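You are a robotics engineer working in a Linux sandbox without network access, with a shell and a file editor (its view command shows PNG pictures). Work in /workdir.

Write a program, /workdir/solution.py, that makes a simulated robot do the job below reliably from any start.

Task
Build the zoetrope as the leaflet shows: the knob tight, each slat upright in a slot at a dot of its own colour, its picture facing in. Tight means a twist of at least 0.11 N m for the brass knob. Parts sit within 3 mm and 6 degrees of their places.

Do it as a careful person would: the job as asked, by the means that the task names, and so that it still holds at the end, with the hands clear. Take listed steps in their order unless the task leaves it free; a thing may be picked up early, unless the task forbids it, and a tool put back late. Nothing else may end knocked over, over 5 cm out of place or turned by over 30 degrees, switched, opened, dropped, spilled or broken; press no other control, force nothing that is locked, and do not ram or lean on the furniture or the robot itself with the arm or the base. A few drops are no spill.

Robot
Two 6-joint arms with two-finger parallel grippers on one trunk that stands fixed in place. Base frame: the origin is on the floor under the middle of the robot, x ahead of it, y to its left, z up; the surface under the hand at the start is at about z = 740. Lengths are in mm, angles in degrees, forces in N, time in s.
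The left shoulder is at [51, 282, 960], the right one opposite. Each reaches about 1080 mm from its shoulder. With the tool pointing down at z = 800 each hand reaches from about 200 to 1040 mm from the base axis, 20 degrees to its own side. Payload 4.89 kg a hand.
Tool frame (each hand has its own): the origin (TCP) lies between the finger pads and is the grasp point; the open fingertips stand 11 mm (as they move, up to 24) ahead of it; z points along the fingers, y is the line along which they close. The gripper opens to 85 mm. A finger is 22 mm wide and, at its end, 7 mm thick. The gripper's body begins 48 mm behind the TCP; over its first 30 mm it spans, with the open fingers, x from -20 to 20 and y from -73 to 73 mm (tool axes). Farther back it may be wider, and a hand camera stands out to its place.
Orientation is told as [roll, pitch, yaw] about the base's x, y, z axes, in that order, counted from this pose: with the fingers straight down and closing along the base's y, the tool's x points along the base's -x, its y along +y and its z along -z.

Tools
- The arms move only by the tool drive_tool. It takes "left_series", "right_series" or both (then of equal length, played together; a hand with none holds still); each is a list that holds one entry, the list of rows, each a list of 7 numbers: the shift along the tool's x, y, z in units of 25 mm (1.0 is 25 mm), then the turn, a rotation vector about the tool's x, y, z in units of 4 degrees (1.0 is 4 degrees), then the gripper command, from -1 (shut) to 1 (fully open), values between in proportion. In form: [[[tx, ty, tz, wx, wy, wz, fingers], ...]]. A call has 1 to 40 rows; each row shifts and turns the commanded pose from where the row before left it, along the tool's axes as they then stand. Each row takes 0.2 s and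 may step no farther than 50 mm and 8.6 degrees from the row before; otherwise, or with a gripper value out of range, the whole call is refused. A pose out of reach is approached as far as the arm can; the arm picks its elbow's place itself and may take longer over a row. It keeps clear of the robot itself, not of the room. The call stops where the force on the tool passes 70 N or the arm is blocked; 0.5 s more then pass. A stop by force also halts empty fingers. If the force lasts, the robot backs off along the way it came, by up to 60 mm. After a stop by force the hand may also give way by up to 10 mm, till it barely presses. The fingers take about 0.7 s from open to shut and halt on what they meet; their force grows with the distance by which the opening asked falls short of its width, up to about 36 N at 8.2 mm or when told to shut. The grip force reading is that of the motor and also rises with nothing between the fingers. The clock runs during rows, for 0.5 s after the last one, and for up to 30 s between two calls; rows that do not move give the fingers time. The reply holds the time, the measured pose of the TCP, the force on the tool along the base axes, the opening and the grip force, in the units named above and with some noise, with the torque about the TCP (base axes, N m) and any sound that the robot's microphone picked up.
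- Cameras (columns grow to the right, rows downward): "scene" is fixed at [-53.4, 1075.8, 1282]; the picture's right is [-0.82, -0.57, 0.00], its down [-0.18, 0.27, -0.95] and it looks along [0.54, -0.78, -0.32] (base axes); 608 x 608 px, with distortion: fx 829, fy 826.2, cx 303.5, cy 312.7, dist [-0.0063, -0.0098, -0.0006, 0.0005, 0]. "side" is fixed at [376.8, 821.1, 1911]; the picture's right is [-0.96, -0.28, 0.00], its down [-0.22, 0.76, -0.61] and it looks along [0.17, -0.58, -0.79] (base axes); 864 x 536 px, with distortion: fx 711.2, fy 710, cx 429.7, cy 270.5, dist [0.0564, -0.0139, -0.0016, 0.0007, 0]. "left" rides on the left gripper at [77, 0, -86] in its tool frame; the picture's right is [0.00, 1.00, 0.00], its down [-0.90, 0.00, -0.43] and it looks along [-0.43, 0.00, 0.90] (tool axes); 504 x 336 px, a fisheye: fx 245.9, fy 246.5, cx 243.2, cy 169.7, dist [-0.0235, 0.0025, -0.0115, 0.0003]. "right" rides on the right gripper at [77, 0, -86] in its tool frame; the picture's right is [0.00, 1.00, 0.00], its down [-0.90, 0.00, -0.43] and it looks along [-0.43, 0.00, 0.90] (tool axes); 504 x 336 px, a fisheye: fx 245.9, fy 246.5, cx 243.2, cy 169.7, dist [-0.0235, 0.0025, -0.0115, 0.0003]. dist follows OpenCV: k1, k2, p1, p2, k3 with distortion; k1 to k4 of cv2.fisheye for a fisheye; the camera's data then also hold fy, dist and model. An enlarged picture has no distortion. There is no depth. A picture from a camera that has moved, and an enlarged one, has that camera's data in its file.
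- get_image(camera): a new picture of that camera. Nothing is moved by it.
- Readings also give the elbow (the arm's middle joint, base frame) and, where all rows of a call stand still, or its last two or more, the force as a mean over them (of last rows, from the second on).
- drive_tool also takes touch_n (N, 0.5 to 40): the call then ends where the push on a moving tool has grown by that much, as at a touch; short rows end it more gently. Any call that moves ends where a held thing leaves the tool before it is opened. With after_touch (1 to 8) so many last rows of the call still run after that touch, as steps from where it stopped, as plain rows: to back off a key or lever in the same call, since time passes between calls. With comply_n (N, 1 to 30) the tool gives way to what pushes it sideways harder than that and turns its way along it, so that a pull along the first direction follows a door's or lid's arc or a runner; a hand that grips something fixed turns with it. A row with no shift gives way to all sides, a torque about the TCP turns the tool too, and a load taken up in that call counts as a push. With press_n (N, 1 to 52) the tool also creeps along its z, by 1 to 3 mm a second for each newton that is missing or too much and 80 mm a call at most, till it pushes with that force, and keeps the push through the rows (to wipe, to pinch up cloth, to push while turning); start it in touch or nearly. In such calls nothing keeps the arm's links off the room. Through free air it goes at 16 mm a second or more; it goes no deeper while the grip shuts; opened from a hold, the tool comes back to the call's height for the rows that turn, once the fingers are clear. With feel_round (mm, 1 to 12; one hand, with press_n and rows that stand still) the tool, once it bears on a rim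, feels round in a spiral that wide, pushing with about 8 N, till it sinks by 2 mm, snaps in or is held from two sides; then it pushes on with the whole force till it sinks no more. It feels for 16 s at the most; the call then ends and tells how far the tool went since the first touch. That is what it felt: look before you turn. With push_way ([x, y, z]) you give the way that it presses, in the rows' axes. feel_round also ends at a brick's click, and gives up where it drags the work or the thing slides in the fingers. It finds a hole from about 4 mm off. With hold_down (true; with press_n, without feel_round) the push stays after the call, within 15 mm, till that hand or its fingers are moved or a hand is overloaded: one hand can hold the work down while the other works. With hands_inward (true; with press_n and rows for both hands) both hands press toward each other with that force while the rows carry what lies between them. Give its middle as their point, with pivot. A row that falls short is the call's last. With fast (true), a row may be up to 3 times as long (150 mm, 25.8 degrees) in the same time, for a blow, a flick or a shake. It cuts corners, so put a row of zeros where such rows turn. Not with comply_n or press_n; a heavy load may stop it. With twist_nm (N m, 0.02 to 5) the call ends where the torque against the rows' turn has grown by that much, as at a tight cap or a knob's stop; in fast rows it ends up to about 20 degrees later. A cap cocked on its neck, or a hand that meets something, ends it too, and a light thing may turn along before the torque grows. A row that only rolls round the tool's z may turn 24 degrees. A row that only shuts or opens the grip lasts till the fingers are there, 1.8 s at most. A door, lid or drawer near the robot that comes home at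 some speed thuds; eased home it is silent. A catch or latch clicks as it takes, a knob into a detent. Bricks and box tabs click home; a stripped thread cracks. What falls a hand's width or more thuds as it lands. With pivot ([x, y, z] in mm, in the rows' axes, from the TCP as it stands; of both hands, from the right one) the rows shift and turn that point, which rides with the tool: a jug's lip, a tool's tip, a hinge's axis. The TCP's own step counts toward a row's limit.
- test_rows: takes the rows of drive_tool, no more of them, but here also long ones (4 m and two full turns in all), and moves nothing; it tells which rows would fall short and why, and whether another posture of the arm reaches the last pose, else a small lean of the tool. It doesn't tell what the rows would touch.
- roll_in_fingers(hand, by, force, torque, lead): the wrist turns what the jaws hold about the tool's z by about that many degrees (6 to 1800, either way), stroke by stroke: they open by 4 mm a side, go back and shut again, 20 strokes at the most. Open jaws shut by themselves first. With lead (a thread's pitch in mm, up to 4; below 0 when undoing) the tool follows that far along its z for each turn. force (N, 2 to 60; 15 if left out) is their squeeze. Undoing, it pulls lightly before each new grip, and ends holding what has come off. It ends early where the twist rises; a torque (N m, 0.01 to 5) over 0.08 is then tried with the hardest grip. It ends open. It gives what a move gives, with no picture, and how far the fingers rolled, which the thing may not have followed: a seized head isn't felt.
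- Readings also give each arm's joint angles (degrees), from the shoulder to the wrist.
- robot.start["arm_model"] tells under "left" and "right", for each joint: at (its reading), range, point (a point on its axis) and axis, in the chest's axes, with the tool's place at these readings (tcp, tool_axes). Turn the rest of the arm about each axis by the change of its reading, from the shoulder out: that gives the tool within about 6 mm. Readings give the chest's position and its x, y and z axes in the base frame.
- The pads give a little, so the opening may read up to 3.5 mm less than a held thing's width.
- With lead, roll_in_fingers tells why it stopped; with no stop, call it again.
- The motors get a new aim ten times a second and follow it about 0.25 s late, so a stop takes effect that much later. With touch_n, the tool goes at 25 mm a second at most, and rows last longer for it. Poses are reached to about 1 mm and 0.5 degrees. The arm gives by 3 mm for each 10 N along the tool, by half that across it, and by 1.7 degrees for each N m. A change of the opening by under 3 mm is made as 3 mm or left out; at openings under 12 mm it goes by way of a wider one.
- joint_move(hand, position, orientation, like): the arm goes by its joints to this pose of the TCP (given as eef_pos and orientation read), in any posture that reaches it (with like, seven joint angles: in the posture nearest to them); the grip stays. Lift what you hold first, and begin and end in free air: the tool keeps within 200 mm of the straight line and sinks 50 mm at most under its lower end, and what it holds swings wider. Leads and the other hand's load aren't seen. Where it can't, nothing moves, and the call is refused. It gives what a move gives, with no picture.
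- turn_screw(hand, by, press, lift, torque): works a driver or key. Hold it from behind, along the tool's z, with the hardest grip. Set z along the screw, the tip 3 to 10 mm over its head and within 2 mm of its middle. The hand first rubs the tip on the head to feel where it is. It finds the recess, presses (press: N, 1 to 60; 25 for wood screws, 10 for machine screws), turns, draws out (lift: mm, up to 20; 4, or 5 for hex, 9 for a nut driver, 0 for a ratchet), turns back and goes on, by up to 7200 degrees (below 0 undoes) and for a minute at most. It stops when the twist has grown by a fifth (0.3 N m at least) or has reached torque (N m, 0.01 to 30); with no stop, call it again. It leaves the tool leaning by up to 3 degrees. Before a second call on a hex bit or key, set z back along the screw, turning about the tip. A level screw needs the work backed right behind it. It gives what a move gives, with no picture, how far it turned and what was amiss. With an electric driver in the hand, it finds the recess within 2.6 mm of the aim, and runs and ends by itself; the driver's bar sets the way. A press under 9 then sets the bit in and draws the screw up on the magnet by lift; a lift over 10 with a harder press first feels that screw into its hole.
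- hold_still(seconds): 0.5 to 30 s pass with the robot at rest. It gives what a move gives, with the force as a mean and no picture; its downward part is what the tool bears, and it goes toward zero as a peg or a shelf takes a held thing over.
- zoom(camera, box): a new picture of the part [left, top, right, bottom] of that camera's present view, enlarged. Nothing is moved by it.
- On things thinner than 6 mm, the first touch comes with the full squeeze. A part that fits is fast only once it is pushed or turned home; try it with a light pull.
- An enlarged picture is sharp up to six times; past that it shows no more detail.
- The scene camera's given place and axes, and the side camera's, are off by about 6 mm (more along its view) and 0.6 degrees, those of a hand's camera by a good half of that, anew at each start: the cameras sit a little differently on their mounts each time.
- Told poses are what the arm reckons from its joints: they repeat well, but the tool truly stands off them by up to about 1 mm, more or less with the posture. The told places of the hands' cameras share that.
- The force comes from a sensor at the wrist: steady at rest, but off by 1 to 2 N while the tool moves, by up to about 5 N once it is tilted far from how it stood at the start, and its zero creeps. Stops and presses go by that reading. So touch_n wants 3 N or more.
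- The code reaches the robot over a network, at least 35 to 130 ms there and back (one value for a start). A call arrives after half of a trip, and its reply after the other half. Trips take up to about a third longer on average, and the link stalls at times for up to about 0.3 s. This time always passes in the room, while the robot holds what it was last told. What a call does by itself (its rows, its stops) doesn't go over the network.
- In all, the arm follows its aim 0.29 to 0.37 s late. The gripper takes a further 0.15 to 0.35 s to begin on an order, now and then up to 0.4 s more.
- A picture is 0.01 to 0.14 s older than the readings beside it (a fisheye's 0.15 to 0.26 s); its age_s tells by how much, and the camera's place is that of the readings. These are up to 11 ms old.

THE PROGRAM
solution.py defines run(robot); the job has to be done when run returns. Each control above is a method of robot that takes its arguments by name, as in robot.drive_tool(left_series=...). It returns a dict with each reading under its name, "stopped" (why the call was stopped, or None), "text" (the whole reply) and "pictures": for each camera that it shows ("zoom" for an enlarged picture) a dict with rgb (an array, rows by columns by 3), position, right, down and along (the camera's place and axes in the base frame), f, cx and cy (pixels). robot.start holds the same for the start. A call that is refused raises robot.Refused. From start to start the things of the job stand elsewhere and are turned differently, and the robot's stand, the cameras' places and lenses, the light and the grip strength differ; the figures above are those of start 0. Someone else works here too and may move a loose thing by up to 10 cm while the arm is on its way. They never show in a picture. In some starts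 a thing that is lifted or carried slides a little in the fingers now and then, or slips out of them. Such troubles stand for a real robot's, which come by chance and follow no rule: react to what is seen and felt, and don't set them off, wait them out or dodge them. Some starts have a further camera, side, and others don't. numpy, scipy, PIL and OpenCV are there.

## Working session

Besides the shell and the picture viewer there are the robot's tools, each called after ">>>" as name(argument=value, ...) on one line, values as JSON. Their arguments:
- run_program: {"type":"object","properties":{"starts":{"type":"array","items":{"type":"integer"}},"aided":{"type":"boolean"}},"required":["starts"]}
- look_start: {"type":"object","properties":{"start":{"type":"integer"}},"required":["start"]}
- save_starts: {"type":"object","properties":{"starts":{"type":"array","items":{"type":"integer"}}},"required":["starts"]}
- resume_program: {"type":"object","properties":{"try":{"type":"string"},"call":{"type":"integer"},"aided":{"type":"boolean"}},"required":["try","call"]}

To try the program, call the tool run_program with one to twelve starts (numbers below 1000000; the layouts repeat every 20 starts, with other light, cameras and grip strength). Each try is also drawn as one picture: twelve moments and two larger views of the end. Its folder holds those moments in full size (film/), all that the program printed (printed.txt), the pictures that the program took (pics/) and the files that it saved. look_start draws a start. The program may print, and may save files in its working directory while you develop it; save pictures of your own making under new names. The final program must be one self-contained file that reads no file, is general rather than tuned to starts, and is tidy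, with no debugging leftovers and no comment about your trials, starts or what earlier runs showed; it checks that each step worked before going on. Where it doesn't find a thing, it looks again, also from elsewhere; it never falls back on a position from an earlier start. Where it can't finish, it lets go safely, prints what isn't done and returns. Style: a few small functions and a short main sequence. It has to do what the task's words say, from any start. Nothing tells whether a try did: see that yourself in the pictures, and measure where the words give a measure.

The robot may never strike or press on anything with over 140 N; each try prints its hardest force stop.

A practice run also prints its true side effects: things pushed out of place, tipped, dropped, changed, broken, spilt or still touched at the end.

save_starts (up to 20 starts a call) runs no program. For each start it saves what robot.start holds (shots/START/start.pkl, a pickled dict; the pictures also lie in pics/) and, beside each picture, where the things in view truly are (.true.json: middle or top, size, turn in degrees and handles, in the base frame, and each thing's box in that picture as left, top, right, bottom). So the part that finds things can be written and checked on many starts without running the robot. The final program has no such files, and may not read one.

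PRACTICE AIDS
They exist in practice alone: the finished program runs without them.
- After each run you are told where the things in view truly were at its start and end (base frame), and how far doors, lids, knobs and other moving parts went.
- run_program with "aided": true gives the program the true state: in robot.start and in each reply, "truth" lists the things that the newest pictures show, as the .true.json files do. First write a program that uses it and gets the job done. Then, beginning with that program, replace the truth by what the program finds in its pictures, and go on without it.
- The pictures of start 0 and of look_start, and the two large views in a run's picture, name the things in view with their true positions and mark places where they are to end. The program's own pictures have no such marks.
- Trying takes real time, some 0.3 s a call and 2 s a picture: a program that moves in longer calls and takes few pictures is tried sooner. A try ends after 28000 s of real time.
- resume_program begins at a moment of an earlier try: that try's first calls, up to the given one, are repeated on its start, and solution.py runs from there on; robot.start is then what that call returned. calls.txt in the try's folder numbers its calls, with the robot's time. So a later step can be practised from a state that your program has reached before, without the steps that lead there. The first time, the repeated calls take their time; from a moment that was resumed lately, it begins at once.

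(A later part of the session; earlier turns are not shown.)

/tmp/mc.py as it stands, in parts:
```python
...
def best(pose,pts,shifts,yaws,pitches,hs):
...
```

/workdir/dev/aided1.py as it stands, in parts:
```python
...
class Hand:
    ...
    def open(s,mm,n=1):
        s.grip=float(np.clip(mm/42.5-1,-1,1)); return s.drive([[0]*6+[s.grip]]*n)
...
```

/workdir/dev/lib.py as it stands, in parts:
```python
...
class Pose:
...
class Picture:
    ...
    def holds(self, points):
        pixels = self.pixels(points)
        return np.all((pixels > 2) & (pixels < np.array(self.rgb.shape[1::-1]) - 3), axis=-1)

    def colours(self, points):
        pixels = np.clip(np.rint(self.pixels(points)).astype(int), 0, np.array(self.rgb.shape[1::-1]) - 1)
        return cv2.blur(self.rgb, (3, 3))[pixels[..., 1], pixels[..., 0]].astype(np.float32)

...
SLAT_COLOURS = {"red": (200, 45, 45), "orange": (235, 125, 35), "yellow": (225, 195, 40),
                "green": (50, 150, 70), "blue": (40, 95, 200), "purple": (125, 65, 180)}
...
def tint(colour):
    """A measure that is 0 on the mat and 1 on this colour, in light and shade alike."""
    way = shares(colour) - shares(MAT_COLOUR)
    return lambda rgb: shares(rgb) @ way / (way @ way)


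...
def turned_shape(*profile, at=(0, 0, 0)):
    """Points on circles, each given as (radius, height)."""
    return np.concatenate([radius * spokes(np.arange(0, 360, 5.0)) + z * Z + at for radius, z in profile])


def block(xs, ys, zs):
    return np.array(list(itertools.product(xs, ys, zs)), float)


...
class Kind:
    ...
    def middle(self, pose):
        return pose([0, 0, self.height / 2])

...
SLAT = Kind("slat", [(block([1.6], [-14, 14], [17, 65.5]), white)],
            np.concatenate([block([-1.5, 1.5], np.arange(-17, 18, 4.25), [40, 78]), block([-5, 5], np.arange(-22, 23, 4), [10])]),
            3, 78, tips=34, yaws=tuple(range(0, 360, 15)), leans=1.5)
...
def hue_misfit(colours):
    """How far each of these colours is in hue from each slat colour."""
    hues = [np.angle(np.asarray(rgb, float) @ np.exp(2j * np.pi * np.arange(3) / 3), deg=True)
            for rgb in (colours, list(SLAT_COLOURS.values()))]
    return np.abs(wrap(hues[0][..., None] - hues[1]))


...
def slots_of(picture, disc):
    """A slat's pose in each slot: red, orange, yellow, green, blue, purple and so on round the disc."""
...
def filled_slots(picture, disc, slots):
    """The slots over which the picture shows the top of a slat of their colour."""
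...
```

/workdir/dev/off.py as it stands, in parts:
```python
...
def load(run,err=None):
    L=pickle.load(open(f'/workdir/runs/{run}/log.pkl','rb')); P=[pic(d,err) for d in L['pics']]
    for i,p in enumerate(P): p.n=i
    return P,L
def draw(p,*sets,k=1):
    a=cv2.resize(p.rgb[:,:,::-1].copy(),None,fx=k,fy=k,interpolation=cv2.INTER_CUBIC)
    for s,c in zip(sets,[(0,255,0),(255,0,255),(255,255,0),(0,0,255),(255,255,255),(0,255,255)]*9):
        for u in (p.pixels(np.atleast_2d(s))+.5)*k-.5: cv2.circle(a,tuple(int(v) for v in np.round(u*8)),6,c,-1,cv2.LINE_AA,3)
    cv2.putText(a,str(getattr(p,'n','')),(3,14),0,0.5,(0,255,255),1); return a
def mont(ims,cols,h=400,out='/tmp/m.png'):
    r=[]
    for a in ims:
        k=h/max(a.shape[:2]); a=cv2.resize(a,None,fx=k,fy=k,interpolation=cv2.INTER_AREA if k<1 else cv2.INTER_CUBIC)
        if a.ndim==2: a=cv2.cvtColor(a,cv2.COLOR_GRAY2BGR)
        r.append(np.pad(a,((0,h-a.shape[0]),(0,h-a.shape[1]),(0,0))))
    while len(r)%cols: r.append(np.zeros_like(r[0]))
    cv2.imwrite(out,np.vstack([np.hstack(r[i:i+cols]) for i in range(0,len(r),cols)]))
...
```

View /tmp/m.png

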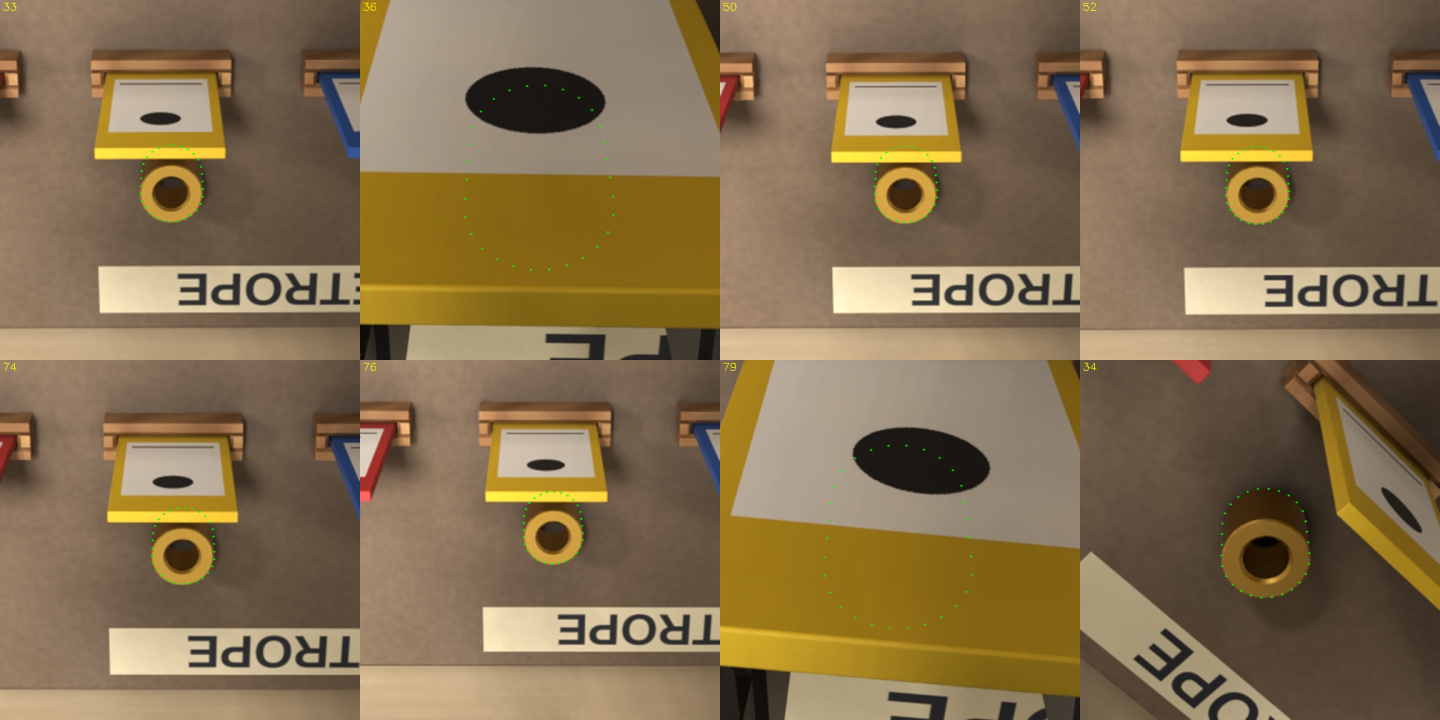

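```bash
cd /workdir; grep -v '   pic\|^     ' runs/020_start42/debug.txt | awk '$1>1490 && $1<1530' | cut -c1-170 | grep -v 'rows  \[' ;  grep -A8 -m1 'strays' runs/020_start42/debug.txt | head -4; grep -v '   pic\|^     \|   \. ' runs/020_start42/debug.txt | awk '$1>2650' | cut -c1-150 | grep -v 'disc \|filled\|DOUBT' | tail -22
```

```text
1493.8 disc right [739.56 -59.91 797.45] 12.33 1.0
1493.8 DOUBTFUL slot 8 0.15
1493.8 filled [0, 1, 2, 3, 4, 5, 6, 7, 8, 9]
1502.6 confirm blue slat [808.99 101.35 762.02] 0.74
1510.2 measure blue slat [811.53 101.35 755.18] tilt 8.93 yaw -3.32 [0.78 0.88] [0. 0. 0. 0. 0. 0.]
1513.3 slat within [0.38 0.39 0.27 0.2 ] 2.4964526 2.4349937
1513.3 take blue slat room 11.82 yaw -3.3 [ 0.    0.   18.93]
1523.0    . l 18 rows {'touch_n': 5.0} [809.6, 100.5, 797.9] [0.1, -8.8, -3.2] gap 47.3 F [-0.2, -0.8, -0.4] T [0.11, -0.04, 0.07]  
1525.5    . l 9 rows {'touch_n': 5.0} [810.2, 101.1, 773.3] [0.1, -8.8, -3.2] gap 47.3 F [-0.7, -0.3, -0.7] T [0.04, -0.13, 0.03]  
1525.5 before closing [-4.98 -0.33  0.03] 0.45
1527.7 TROUBLE insert_slat the fingers missed the blue slat
1460.3 strays 
     blue slat [810.  92. 771.] 0
1493.8    . r 13 rows  [793.1, -59.0, 1027.5] [0.2, -0.1, 0.1] gap 85.1 F [0.0, -0.3, 0.5] T [0.06, -0.01, 0.01]  
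1493.8    pic 129 look<view<look_at_disc<insert_slat<insist
2663.2 measure blue slat [811.64 101.53 755.29] tilt 8.67 yaw -3.3 [0.91 0.94] [0. 0. 0. 0. 0. 0.]
2666.4 slat within [0.37 0.38 0.14 0.13] 2.4560258 2.4368699
2666.4 take blue slat room 13.51 yaw -3.27 [ 0.    0.   18.93]
2678.2 before closing [ 3.62 -0.71  0.  ] 0.85
2680.3 TROUBLE insert_slat the fingers missed the blue slat
2698.9 confirm blue slat [866.11   3.18 745.4 ] 0.16
2698.9 TROUBLE insert_slat the blue slat is not where it was seen
2710.7 confirm blue slat [829.21 -96.76 741.49] 0.21
2710.7 TROUBLE insert_slat the blue slat is not where it was seen
2754.0 survey 
2754.0 strays 
2796.2 confirm blue slat [813.58 101.42 752.58] 0.89
2803.8 measure blue slat [811.43 101.44 755.69] tilt 8.66 yaw 176.7 [0.92 0.95] [0. 0. 0. 0. 0. 0.]
2807.0 slat within [0.1  0.13 0.38 0.34] 2.465383 2.4426517
2807.0 take blue slat room 13.28 yaw -3.25 [ 0.    0.   18.93]
2818.9 before closing [-0.96 -0.4   0.  ] 0.84
2822.2 HELD gripped blue slat off [0.2  0.12 0.14] tilt 99 gap 33.9
2826.4 HELD lifted blue slat off [ 0.09 -0.58  0.55] tilt 99 gap 33.9
2831.7 take blue slat room 136.56 yaw 45.18 [ 0.  0. 78.]
2845.3 HELD gripped blue slat off [ 0.03  0.68 -0.42] tilt 180 gap 2.8
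2868.3 sunk blue slat (0.0, 0.0, 0) 14.27 of 22 moved [ 0.87 -0.1 ]
2873.0 PLACED blue slat off [ 0.37  0.53 -1.25] tilt 180
```

```bash
cd /workdir; cat > /tmp/t.py <<'E'
import sys; sys.path.insert(0,'/workdir/dev'); from off import *
P,L=load('020_start42'); ims=[]
idx=[i for i,p in enumerate(P) if 'fallen' in p.tag]
print(idx[-5:],[P[i].tag[:40] for i in idx[-5:]])
for i in idx[-5:-1]:
    ims.append(draw(P[i]))
print([t for t in P[idx[-2]].truth if 'blue' in t['name']])
ims.append(draw(P[-1]))
P,L=load('020_start47'); idx=[i for i,p in enumerate(P) if 'confirm' in p.tag and 1270<p.time<1320]
ims+= [draw(P[i]) for i in idx[:2]]; print([t for t in P[idx[0]].truth if 'red' in t['name']])
P,L=load('020_start45'); idx=[i for i,p in enumerate(P) if 'confirm' in p.tag and 1300<p.time<1400]
ims+= [draw(P[i]) for i in idx[:1]]
mont(ims,4,400)
E
python /tmp/t.py; grep -v '   pic\|   \. ' runs/020_start47/debug.txt | awk '$1>1200 && $1<1320 || /^     red/' | cut -c1-130 | grep -v 'disc \|filled\|DOUBT' | head -24
```

```text
[331, 332, 333, 334, 335] ['look<view<confirm<examine<take_fallen_sl', 'look<view<measure<examine<take_fallen_sl', 'look<view<measure<examine<take_fallen_sl', 'look<view<take_fallen_slat<insert_slat<i', 'look<still_there<grab<take<take_fallen_s']
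[{'name': 'blue slat', 'centre': [794.0, -118.0, 842.0], 'size': [34.0, 3.0, 78.0], 'yaw': -137.0, 'tilt': 3, 'foot_top_z': [802.0, 881.0]}, {'name': 'blue slat', 'centre': [811.0, 101.0, 757.0], 'size': [34.0, 3.0, 78.0], 'yaw': -93.0, 'tilt': 99, 'foot_top_z': [749.0, 764.0]}]
[{'name': 'red slat', 'centre': [855.0, 205.0, 790.0], 'size': [34.0, 3.0, 78.0], 'yaw': -90.0, 'tilt': 12, 'foot_top_z': [749.0, 832.0]}, {'name': 'red slat', 'centre': [797.0, 47.0, 841.0], 'size': [34.0, 3.0, 78.0], 'yaw': -46.0, 'tilt': 3, 'foot_top_z': [802.0, 880.0]}]
     red slat [854. 210. 749.] 0 
     red slat [ 624. -235.  749.] 0 
     red slat [854. 210. 749.] 0 
     red slat [ 624. -228.  749.] 0 
1240.3 survey 
     red slat [854. 203. 749.] 0
1240.3 strays 
     red slat [871. 199. 771.] 0 
     red slat [ 654. -186.  744.] 0
1280.8 confirm red slat [855.35 203.67 748.23] 0.57
1280.8 TROUBLE insert_slat the red slat is not where it was seen
1298.6 confirm red slat [860.03 185.75 776.14] 0.42
1298.6 TROUBLE insert_slat the red slat is not where it was seen
1309.8 confirm red slat [ 645.53 -176.29  742.83] 0.41
1309.8 TROUBLE insert_slat the red slat is not where it was seen
     red slat [871. 195. 771.] 0 
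     red slat [854.  -3. 801.] 0
     red slat [855. 203. 749.] 0
     red slat [848. 180. 801.] 0
     red slat [854. 210. 749.] 0
     red slat [867. 216. 771.] 0 
     red slat [820.  35. 801.] 0 
     red slat [859.  90. 771.] 0
```

View /tmp/m.png

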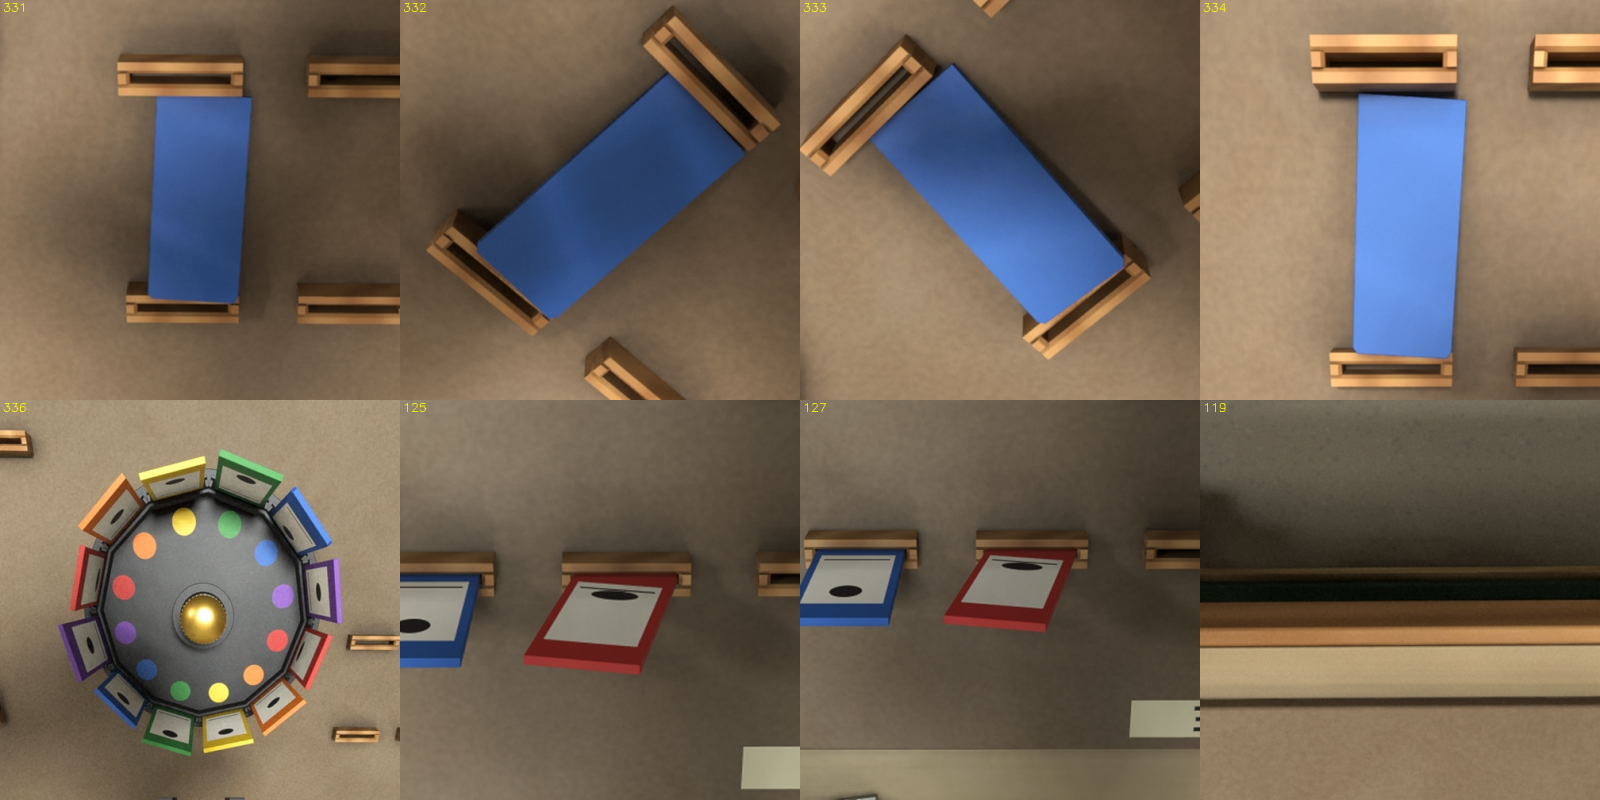

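```bash
cd /workdir
grep 'sunk yellow\|HELD.*yellow\|PLACED yellow\|take yellow' runs/020_start46/debug.txt | head -21 | cut -c1-100 | sed 's/yellow slat//; s/of 22//'; cat > /tmp/t.py <<'E'
import sys; sys.path.insert(0,'/workdir/dev'); from off import *
ims=[]
for run,t,ks in (('020_start42',1393,[8]),('020_start48',1265.2,[6,7,8]),('020_start59',1325.7,[7,8])):
    P,L=load(run); i=min((i for i,p in enumerate(P) if 'look_at_disc' in p.tag),key=lambda i:abs(P[i].time-t)); p=P[i]
    F=[f for f in L['pics'][i]['fits'] if f[0]=='disc'][0]; disc=Pose(F[1],F[2]); slots=slots_of(p,disc)
    ims.append(draw(p,*[slots[k](block([-6,9],[-12,0,12],[78])) for k in (0,1,2,6,7,8)]))
mont(ims,3,500)
E
python /tmp/t.py
```

```text
954.2 take  room 31.38 yaw -90.23 [ 0.  0. 58.]
967.4 HELD gripped  off [ 0.03  0.13 -0.21] tilt 0 gap 2.8
971.1 HELD lifted  off [ 0.32 -0.34  3.59] tilt 0 gap 2.8
984.0 sunk  (0.0, 0.0, 0) 10.2  moved [0.16 0.25]
988.5 PLACED  off [-1.   -0.65 -0.79] tilt 1
1273.3 take  room 31.51 yaw -90.07 [ 0.  0. 58.]
1285.8 HELD gripped  off [ 0.04 -0.48 -0.21] tilt 0 gap 2.8
1289.5 HELD lifted  off [ 0.64  0.32 -0.41] tilt 0 gap 2.8
1305.4 sunk  (0.0, 0.0, 0) 13.7  moved [-0.45  0.33]
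1309.9 PLACED  off [-1.71  0.27  0.21] tilt 3
```

View /tmp/m.png

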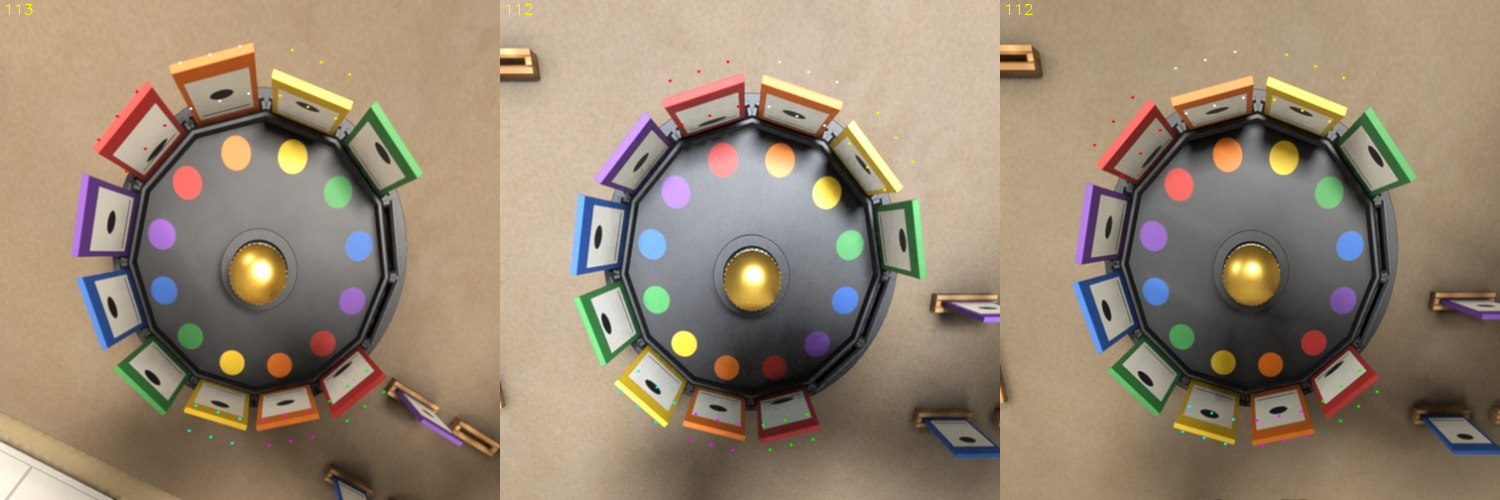

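```bash
cd /workdir; grep 'sunk red\|sunk orange\|HELD.*orange\|PLACED orange' runs/020_start46/debug.txt | head -21 | cut -c1-100 | sed 's/orange slat//; s/of 22//' | tr -s ' ' | tr '\n' ';'; cat > /tmp/t.py <<'E'
import sys,glob; sys.path.insert(0,'/workdir/dev'); from off import *
res=[]
for run in sorted(glob.glob('/workdir/runs/020*'))+['/019_start32','/019_start29','/019_start38']:
  run=run.split('/')[-1]
  L=pickle.load(open(f'/workdir/runs/{run}/log.pkl','rb'))
  for i,d in enumerate(L['pics']):
    if 'look_at_disc' not in d['tag']: continue
    p=pic(d); F=[f for f in d['fits'] if f[0]=='disc'][0]
    disc=Pose(F[1],F[2]); slots=slots_of(p,disc)
    T=[t for t in p.truth if 'slat' in t['name']]
    mat=np.median(p.colours(disc(turned_shape((92,83)))),axis=0)
    for k,s in enumerate(slots):
        c=list(SLAT_COLOURS)[k%6]; rgb=np.array(SLAT_COLOURS[c],float)
        there=any(np.linalg.norm(np.array(t['centre'])-SLAT.middle(s))<8 for t in T)
        if c=='purple' and not there: continue
        col=p.colours(s(block(np.arange(-6,10,1.0),np.arange(-12,13,4.0),[78])))
        m=tint(rgb); h=hue_misfit(col)
        chroma=np.ptp(col,axis=1)
        a=(h.argmin(1)==k%6)&(m(col)-m(mat)>0.3)
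        b=(h[:,k%6]<22)&(chroma>1.5*np.ptp(mat))
        cc=(h[:,k%6]<22)&((chroma>1.5*np.ptp(mat))|(m(col)-m(mat)>0.3))
        e=(h[:,k%6]<22)&(m(col)-m(mat)>0.18)
        res.append((run,i,k,c,there,a.mean(),b.mean(),cc.mean(),e.mean()))
print()
for c in SLAT_COLOURS:
    v=np.array([r[5:] for r in res if r[3]==c and r[4]]); w=np.array([r[5:] for r in res if r[3]==c and not r[4]] or [[0]*4]); print(c,len(v),v.min(0),len(w),w.max(0))
E
python /tmp/t.py
```

```text
758.5 sunk red slat (0.0, 0.0, 0) 12.4 moved [1.1 0.37];793.5 HELD gripped off [ 0.64 -0.49 -0.21] tilt 0 gap 2.8;797.2 HELD lifted off [ 0.54 0.11 -0.21] tilt 0 gap 2.8;810.0 sunk (0.0, 0.0, 0) 9.4 moved [-0.03 0.03];817.6 sunk (-2.2, 0.0, 0) 9.5 moved [-0.4 0.49];823.5 sunk (0.0, -2.2, 0) -1.9 moved [ 0.31 -0.14];831.5 sunk (-2.2, 0.0, 0) 0.2 moved [0. 0.09];839.3 sunk (0.0, 2.2, 0) -1.8 moved [ 0.53 -0.4 ];847.2 sunk (-2.2, 0.0, 0) -0.4 moved [ 0.4 -0.11];854.8 sunk (2.2, 0.0, 0) -1.5 moved [0.14 0.27];862.8 sunk (-2.2, 0.0, 0) -0.2 moved [ 0.3 -0.11];870.6 sunk (-2.2, -2.2, 0) -1.4 moved [0.74 0.12];878.5 sunk (-2.2, 0.0, 0) -0.3 moved [ 0.6 -0.51];886.4 sunk (-2.2, 2.2, 0) -1.6 moved [0.36 0.46];894.3 sunk (-2.2, 0.0, 0) 0.1 moved [0. 0.09];902.3 sunk (2.2, -2.2, 0) -1.4 moved [0.88 0.5 ];910.4 sunk (-2.2, 0.0, 0) 1.8 moved [-0.2 0.19];918.4 sunk (2.2, 2.2, 0) -1.7 moved [0.7 0.44];927.1 sunk (-2.2, 0.0, 0) 7.1 moved [-0.2 0.09];931.6 PLACED off [ 0.45 2.11 -0.79] tilt 1;1202.9 sunk red slat (0.0, 0.0, 0) 13.0 moved [0.22 0.16];
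red 507 [0.19 0.19 0.3  0.31] 247 [0. 0. 0. 0.]
orange 421 [0.13 0.21 0.21 0.21] 333 [0.04 0.01 0.04 0.06]
yellow 430 [0.12 0.23 0.23 0.2 ] 324 [0.   0.   0.04 0.05]
green 398 [0.25 0.   0.16 0.16] 356 [0. 0. 0. 0.]
blue 314 [0.31 0.   0.31 0.31] 440 [0.   0.   0.   0.24]
purple 117 [0.31 0.   0.24 0.24] 1 [0 0 0 0]
```

```bash
cd /workdir; cat > /tmp/t.py <<'E'
import sys; sys.path.insert(0,'/workdir/dev'); from off import *
ims=[]
for run,S in (('020_start53',(590,-60)),('020_start45',(790,-10))):
    P,L=load(run)
    xs,ys=np.meshgrid(np.arange(1100,200,-1.5),np.arange(650,-750,-1.5),indexing='ij'); pts=np.stack([xs,ys,0*xs+749],-1)
    out=np.zeros(xs.shape+(3,),np.uint8); best=np.full(xs.shape,1e9)
    for p in P[:12]:
        d=np.linalg.norm(pts-p.camera.place,axis=-1); ok=p.holds(pts)&(d<best); out[ok]=p.colours(pts[ok])[:,::-1]; best[ok]=d[ok]
    for r,c in ((200,(0,255,0)),(0,(0,0,255))): cv2.circle(out,(int((650-S[1])/1.5),int((1100-S[0]+r)/1.5)),30,c,2)
    ims.append(out)
cv2.imwrite('/tmp/m.png',cv2.resize(np.hstack(ims),None,fx=.75,fy=.75,interpolation=cv2.INTER_AREA))
E
python /tmp/t.py; grep -B7 -m1 'TROUBLE' runs/020_start47/debug.txt | grep -v '   pic\|  \. ' | cut -c1-140;  grep 'confirm bearing\|measure bearing' runs/020_start47/debug.txt | cut -c1-140| head -5; for r in 50 53; do grep -B4 -m1 TROUBLE runs/020_start$r/debug.txt | grep 'before\|touch' | cut -c1-150; done; grep 'measure disc' runs/020_start50/debug.txt | cut -c1-90;  grep 'measure collar' runs/020_start53/debug.txt | cut -c1-90
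```

```text
258.4 confirm bearing [624.4  199.79 755.56] 1.0
266.0 measure bearing [623.99 199.85 756.56] tilt 0.0 yaw 0.96 [0.39 1.  ] [0. 0. 0. 0. 0. 0.]
266.0 TROUBLE thread the bearing is not where it was seen
78.2 confirm bearing [625.89 199.23 753.91] 1.0
119.4 measure bearing [624.44 199.93 756.26] tilt 0.0 yaw 1.21 [1. 1. 1. 1. 1. 1. 1. 1. 1.] [-2.77 -0.47 -2.83 -0.    0.46 -0.02]
258.4 confirm bearing [624.4  199.79 755.56] 1.0
266.0 measure bearing [623.99 199.85 756.56] tilt 0.0 yaw 0.96 [0.39 1.  ] [0. 0. 0. 0. 0. 0.]
273.3 confirm bearing [624.68 261.68 755.89] 1.0
346.9    . r 9 rows {'touch_n': 5.0} [831.1, -231.8, 788.3] [0.1, 4.2, 92.4] gap 56.4 F [-0.1, -0.3, 1.3] T [0.05, -0.03, 0.01]  
346.9 before closing [-4.49  4.97 -0.02] 0.12
199.0    . l 9 rows {'touch_n': 5.0} [734.5, 115.8, 778.7] [0.1, 0.1, 0.9] gap 33.3 F [0.1, 0.1, -0.1] T [-0.05, 0.02, 0.0]  
199.0 before closing [-0.74  4.98  0.  ] 0.29
168.8 measure disc [ 830.87 -233.82  756.71] tilt 3.95 yaw 2.25 [1.   1.   1.   1.   1.   
332.3 measure disc [ 831.03 -233.92  756.48] tilt 4.0 yaw 2.26 [1. 1.] [0. 0. 0. 0. 0. 0.]
438.1 measure disc [ 758.95 -230.01  756.67] tilt 3.88 yaw 4.33 [1. 1.] [0. 0. 0. 0. 0. 0.
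185.7 measure collar [733.61 115.46 748.64] tilt 0.0 yaw 0.87 [0.66 0.91] [0. 0. 0. 0. 0. 
291.5 measure collar [733.87 115.65 748.38] tilt 0.52 yaw 9.68 [0.64 0.92] [0. 0. 0. 0. 0.
```

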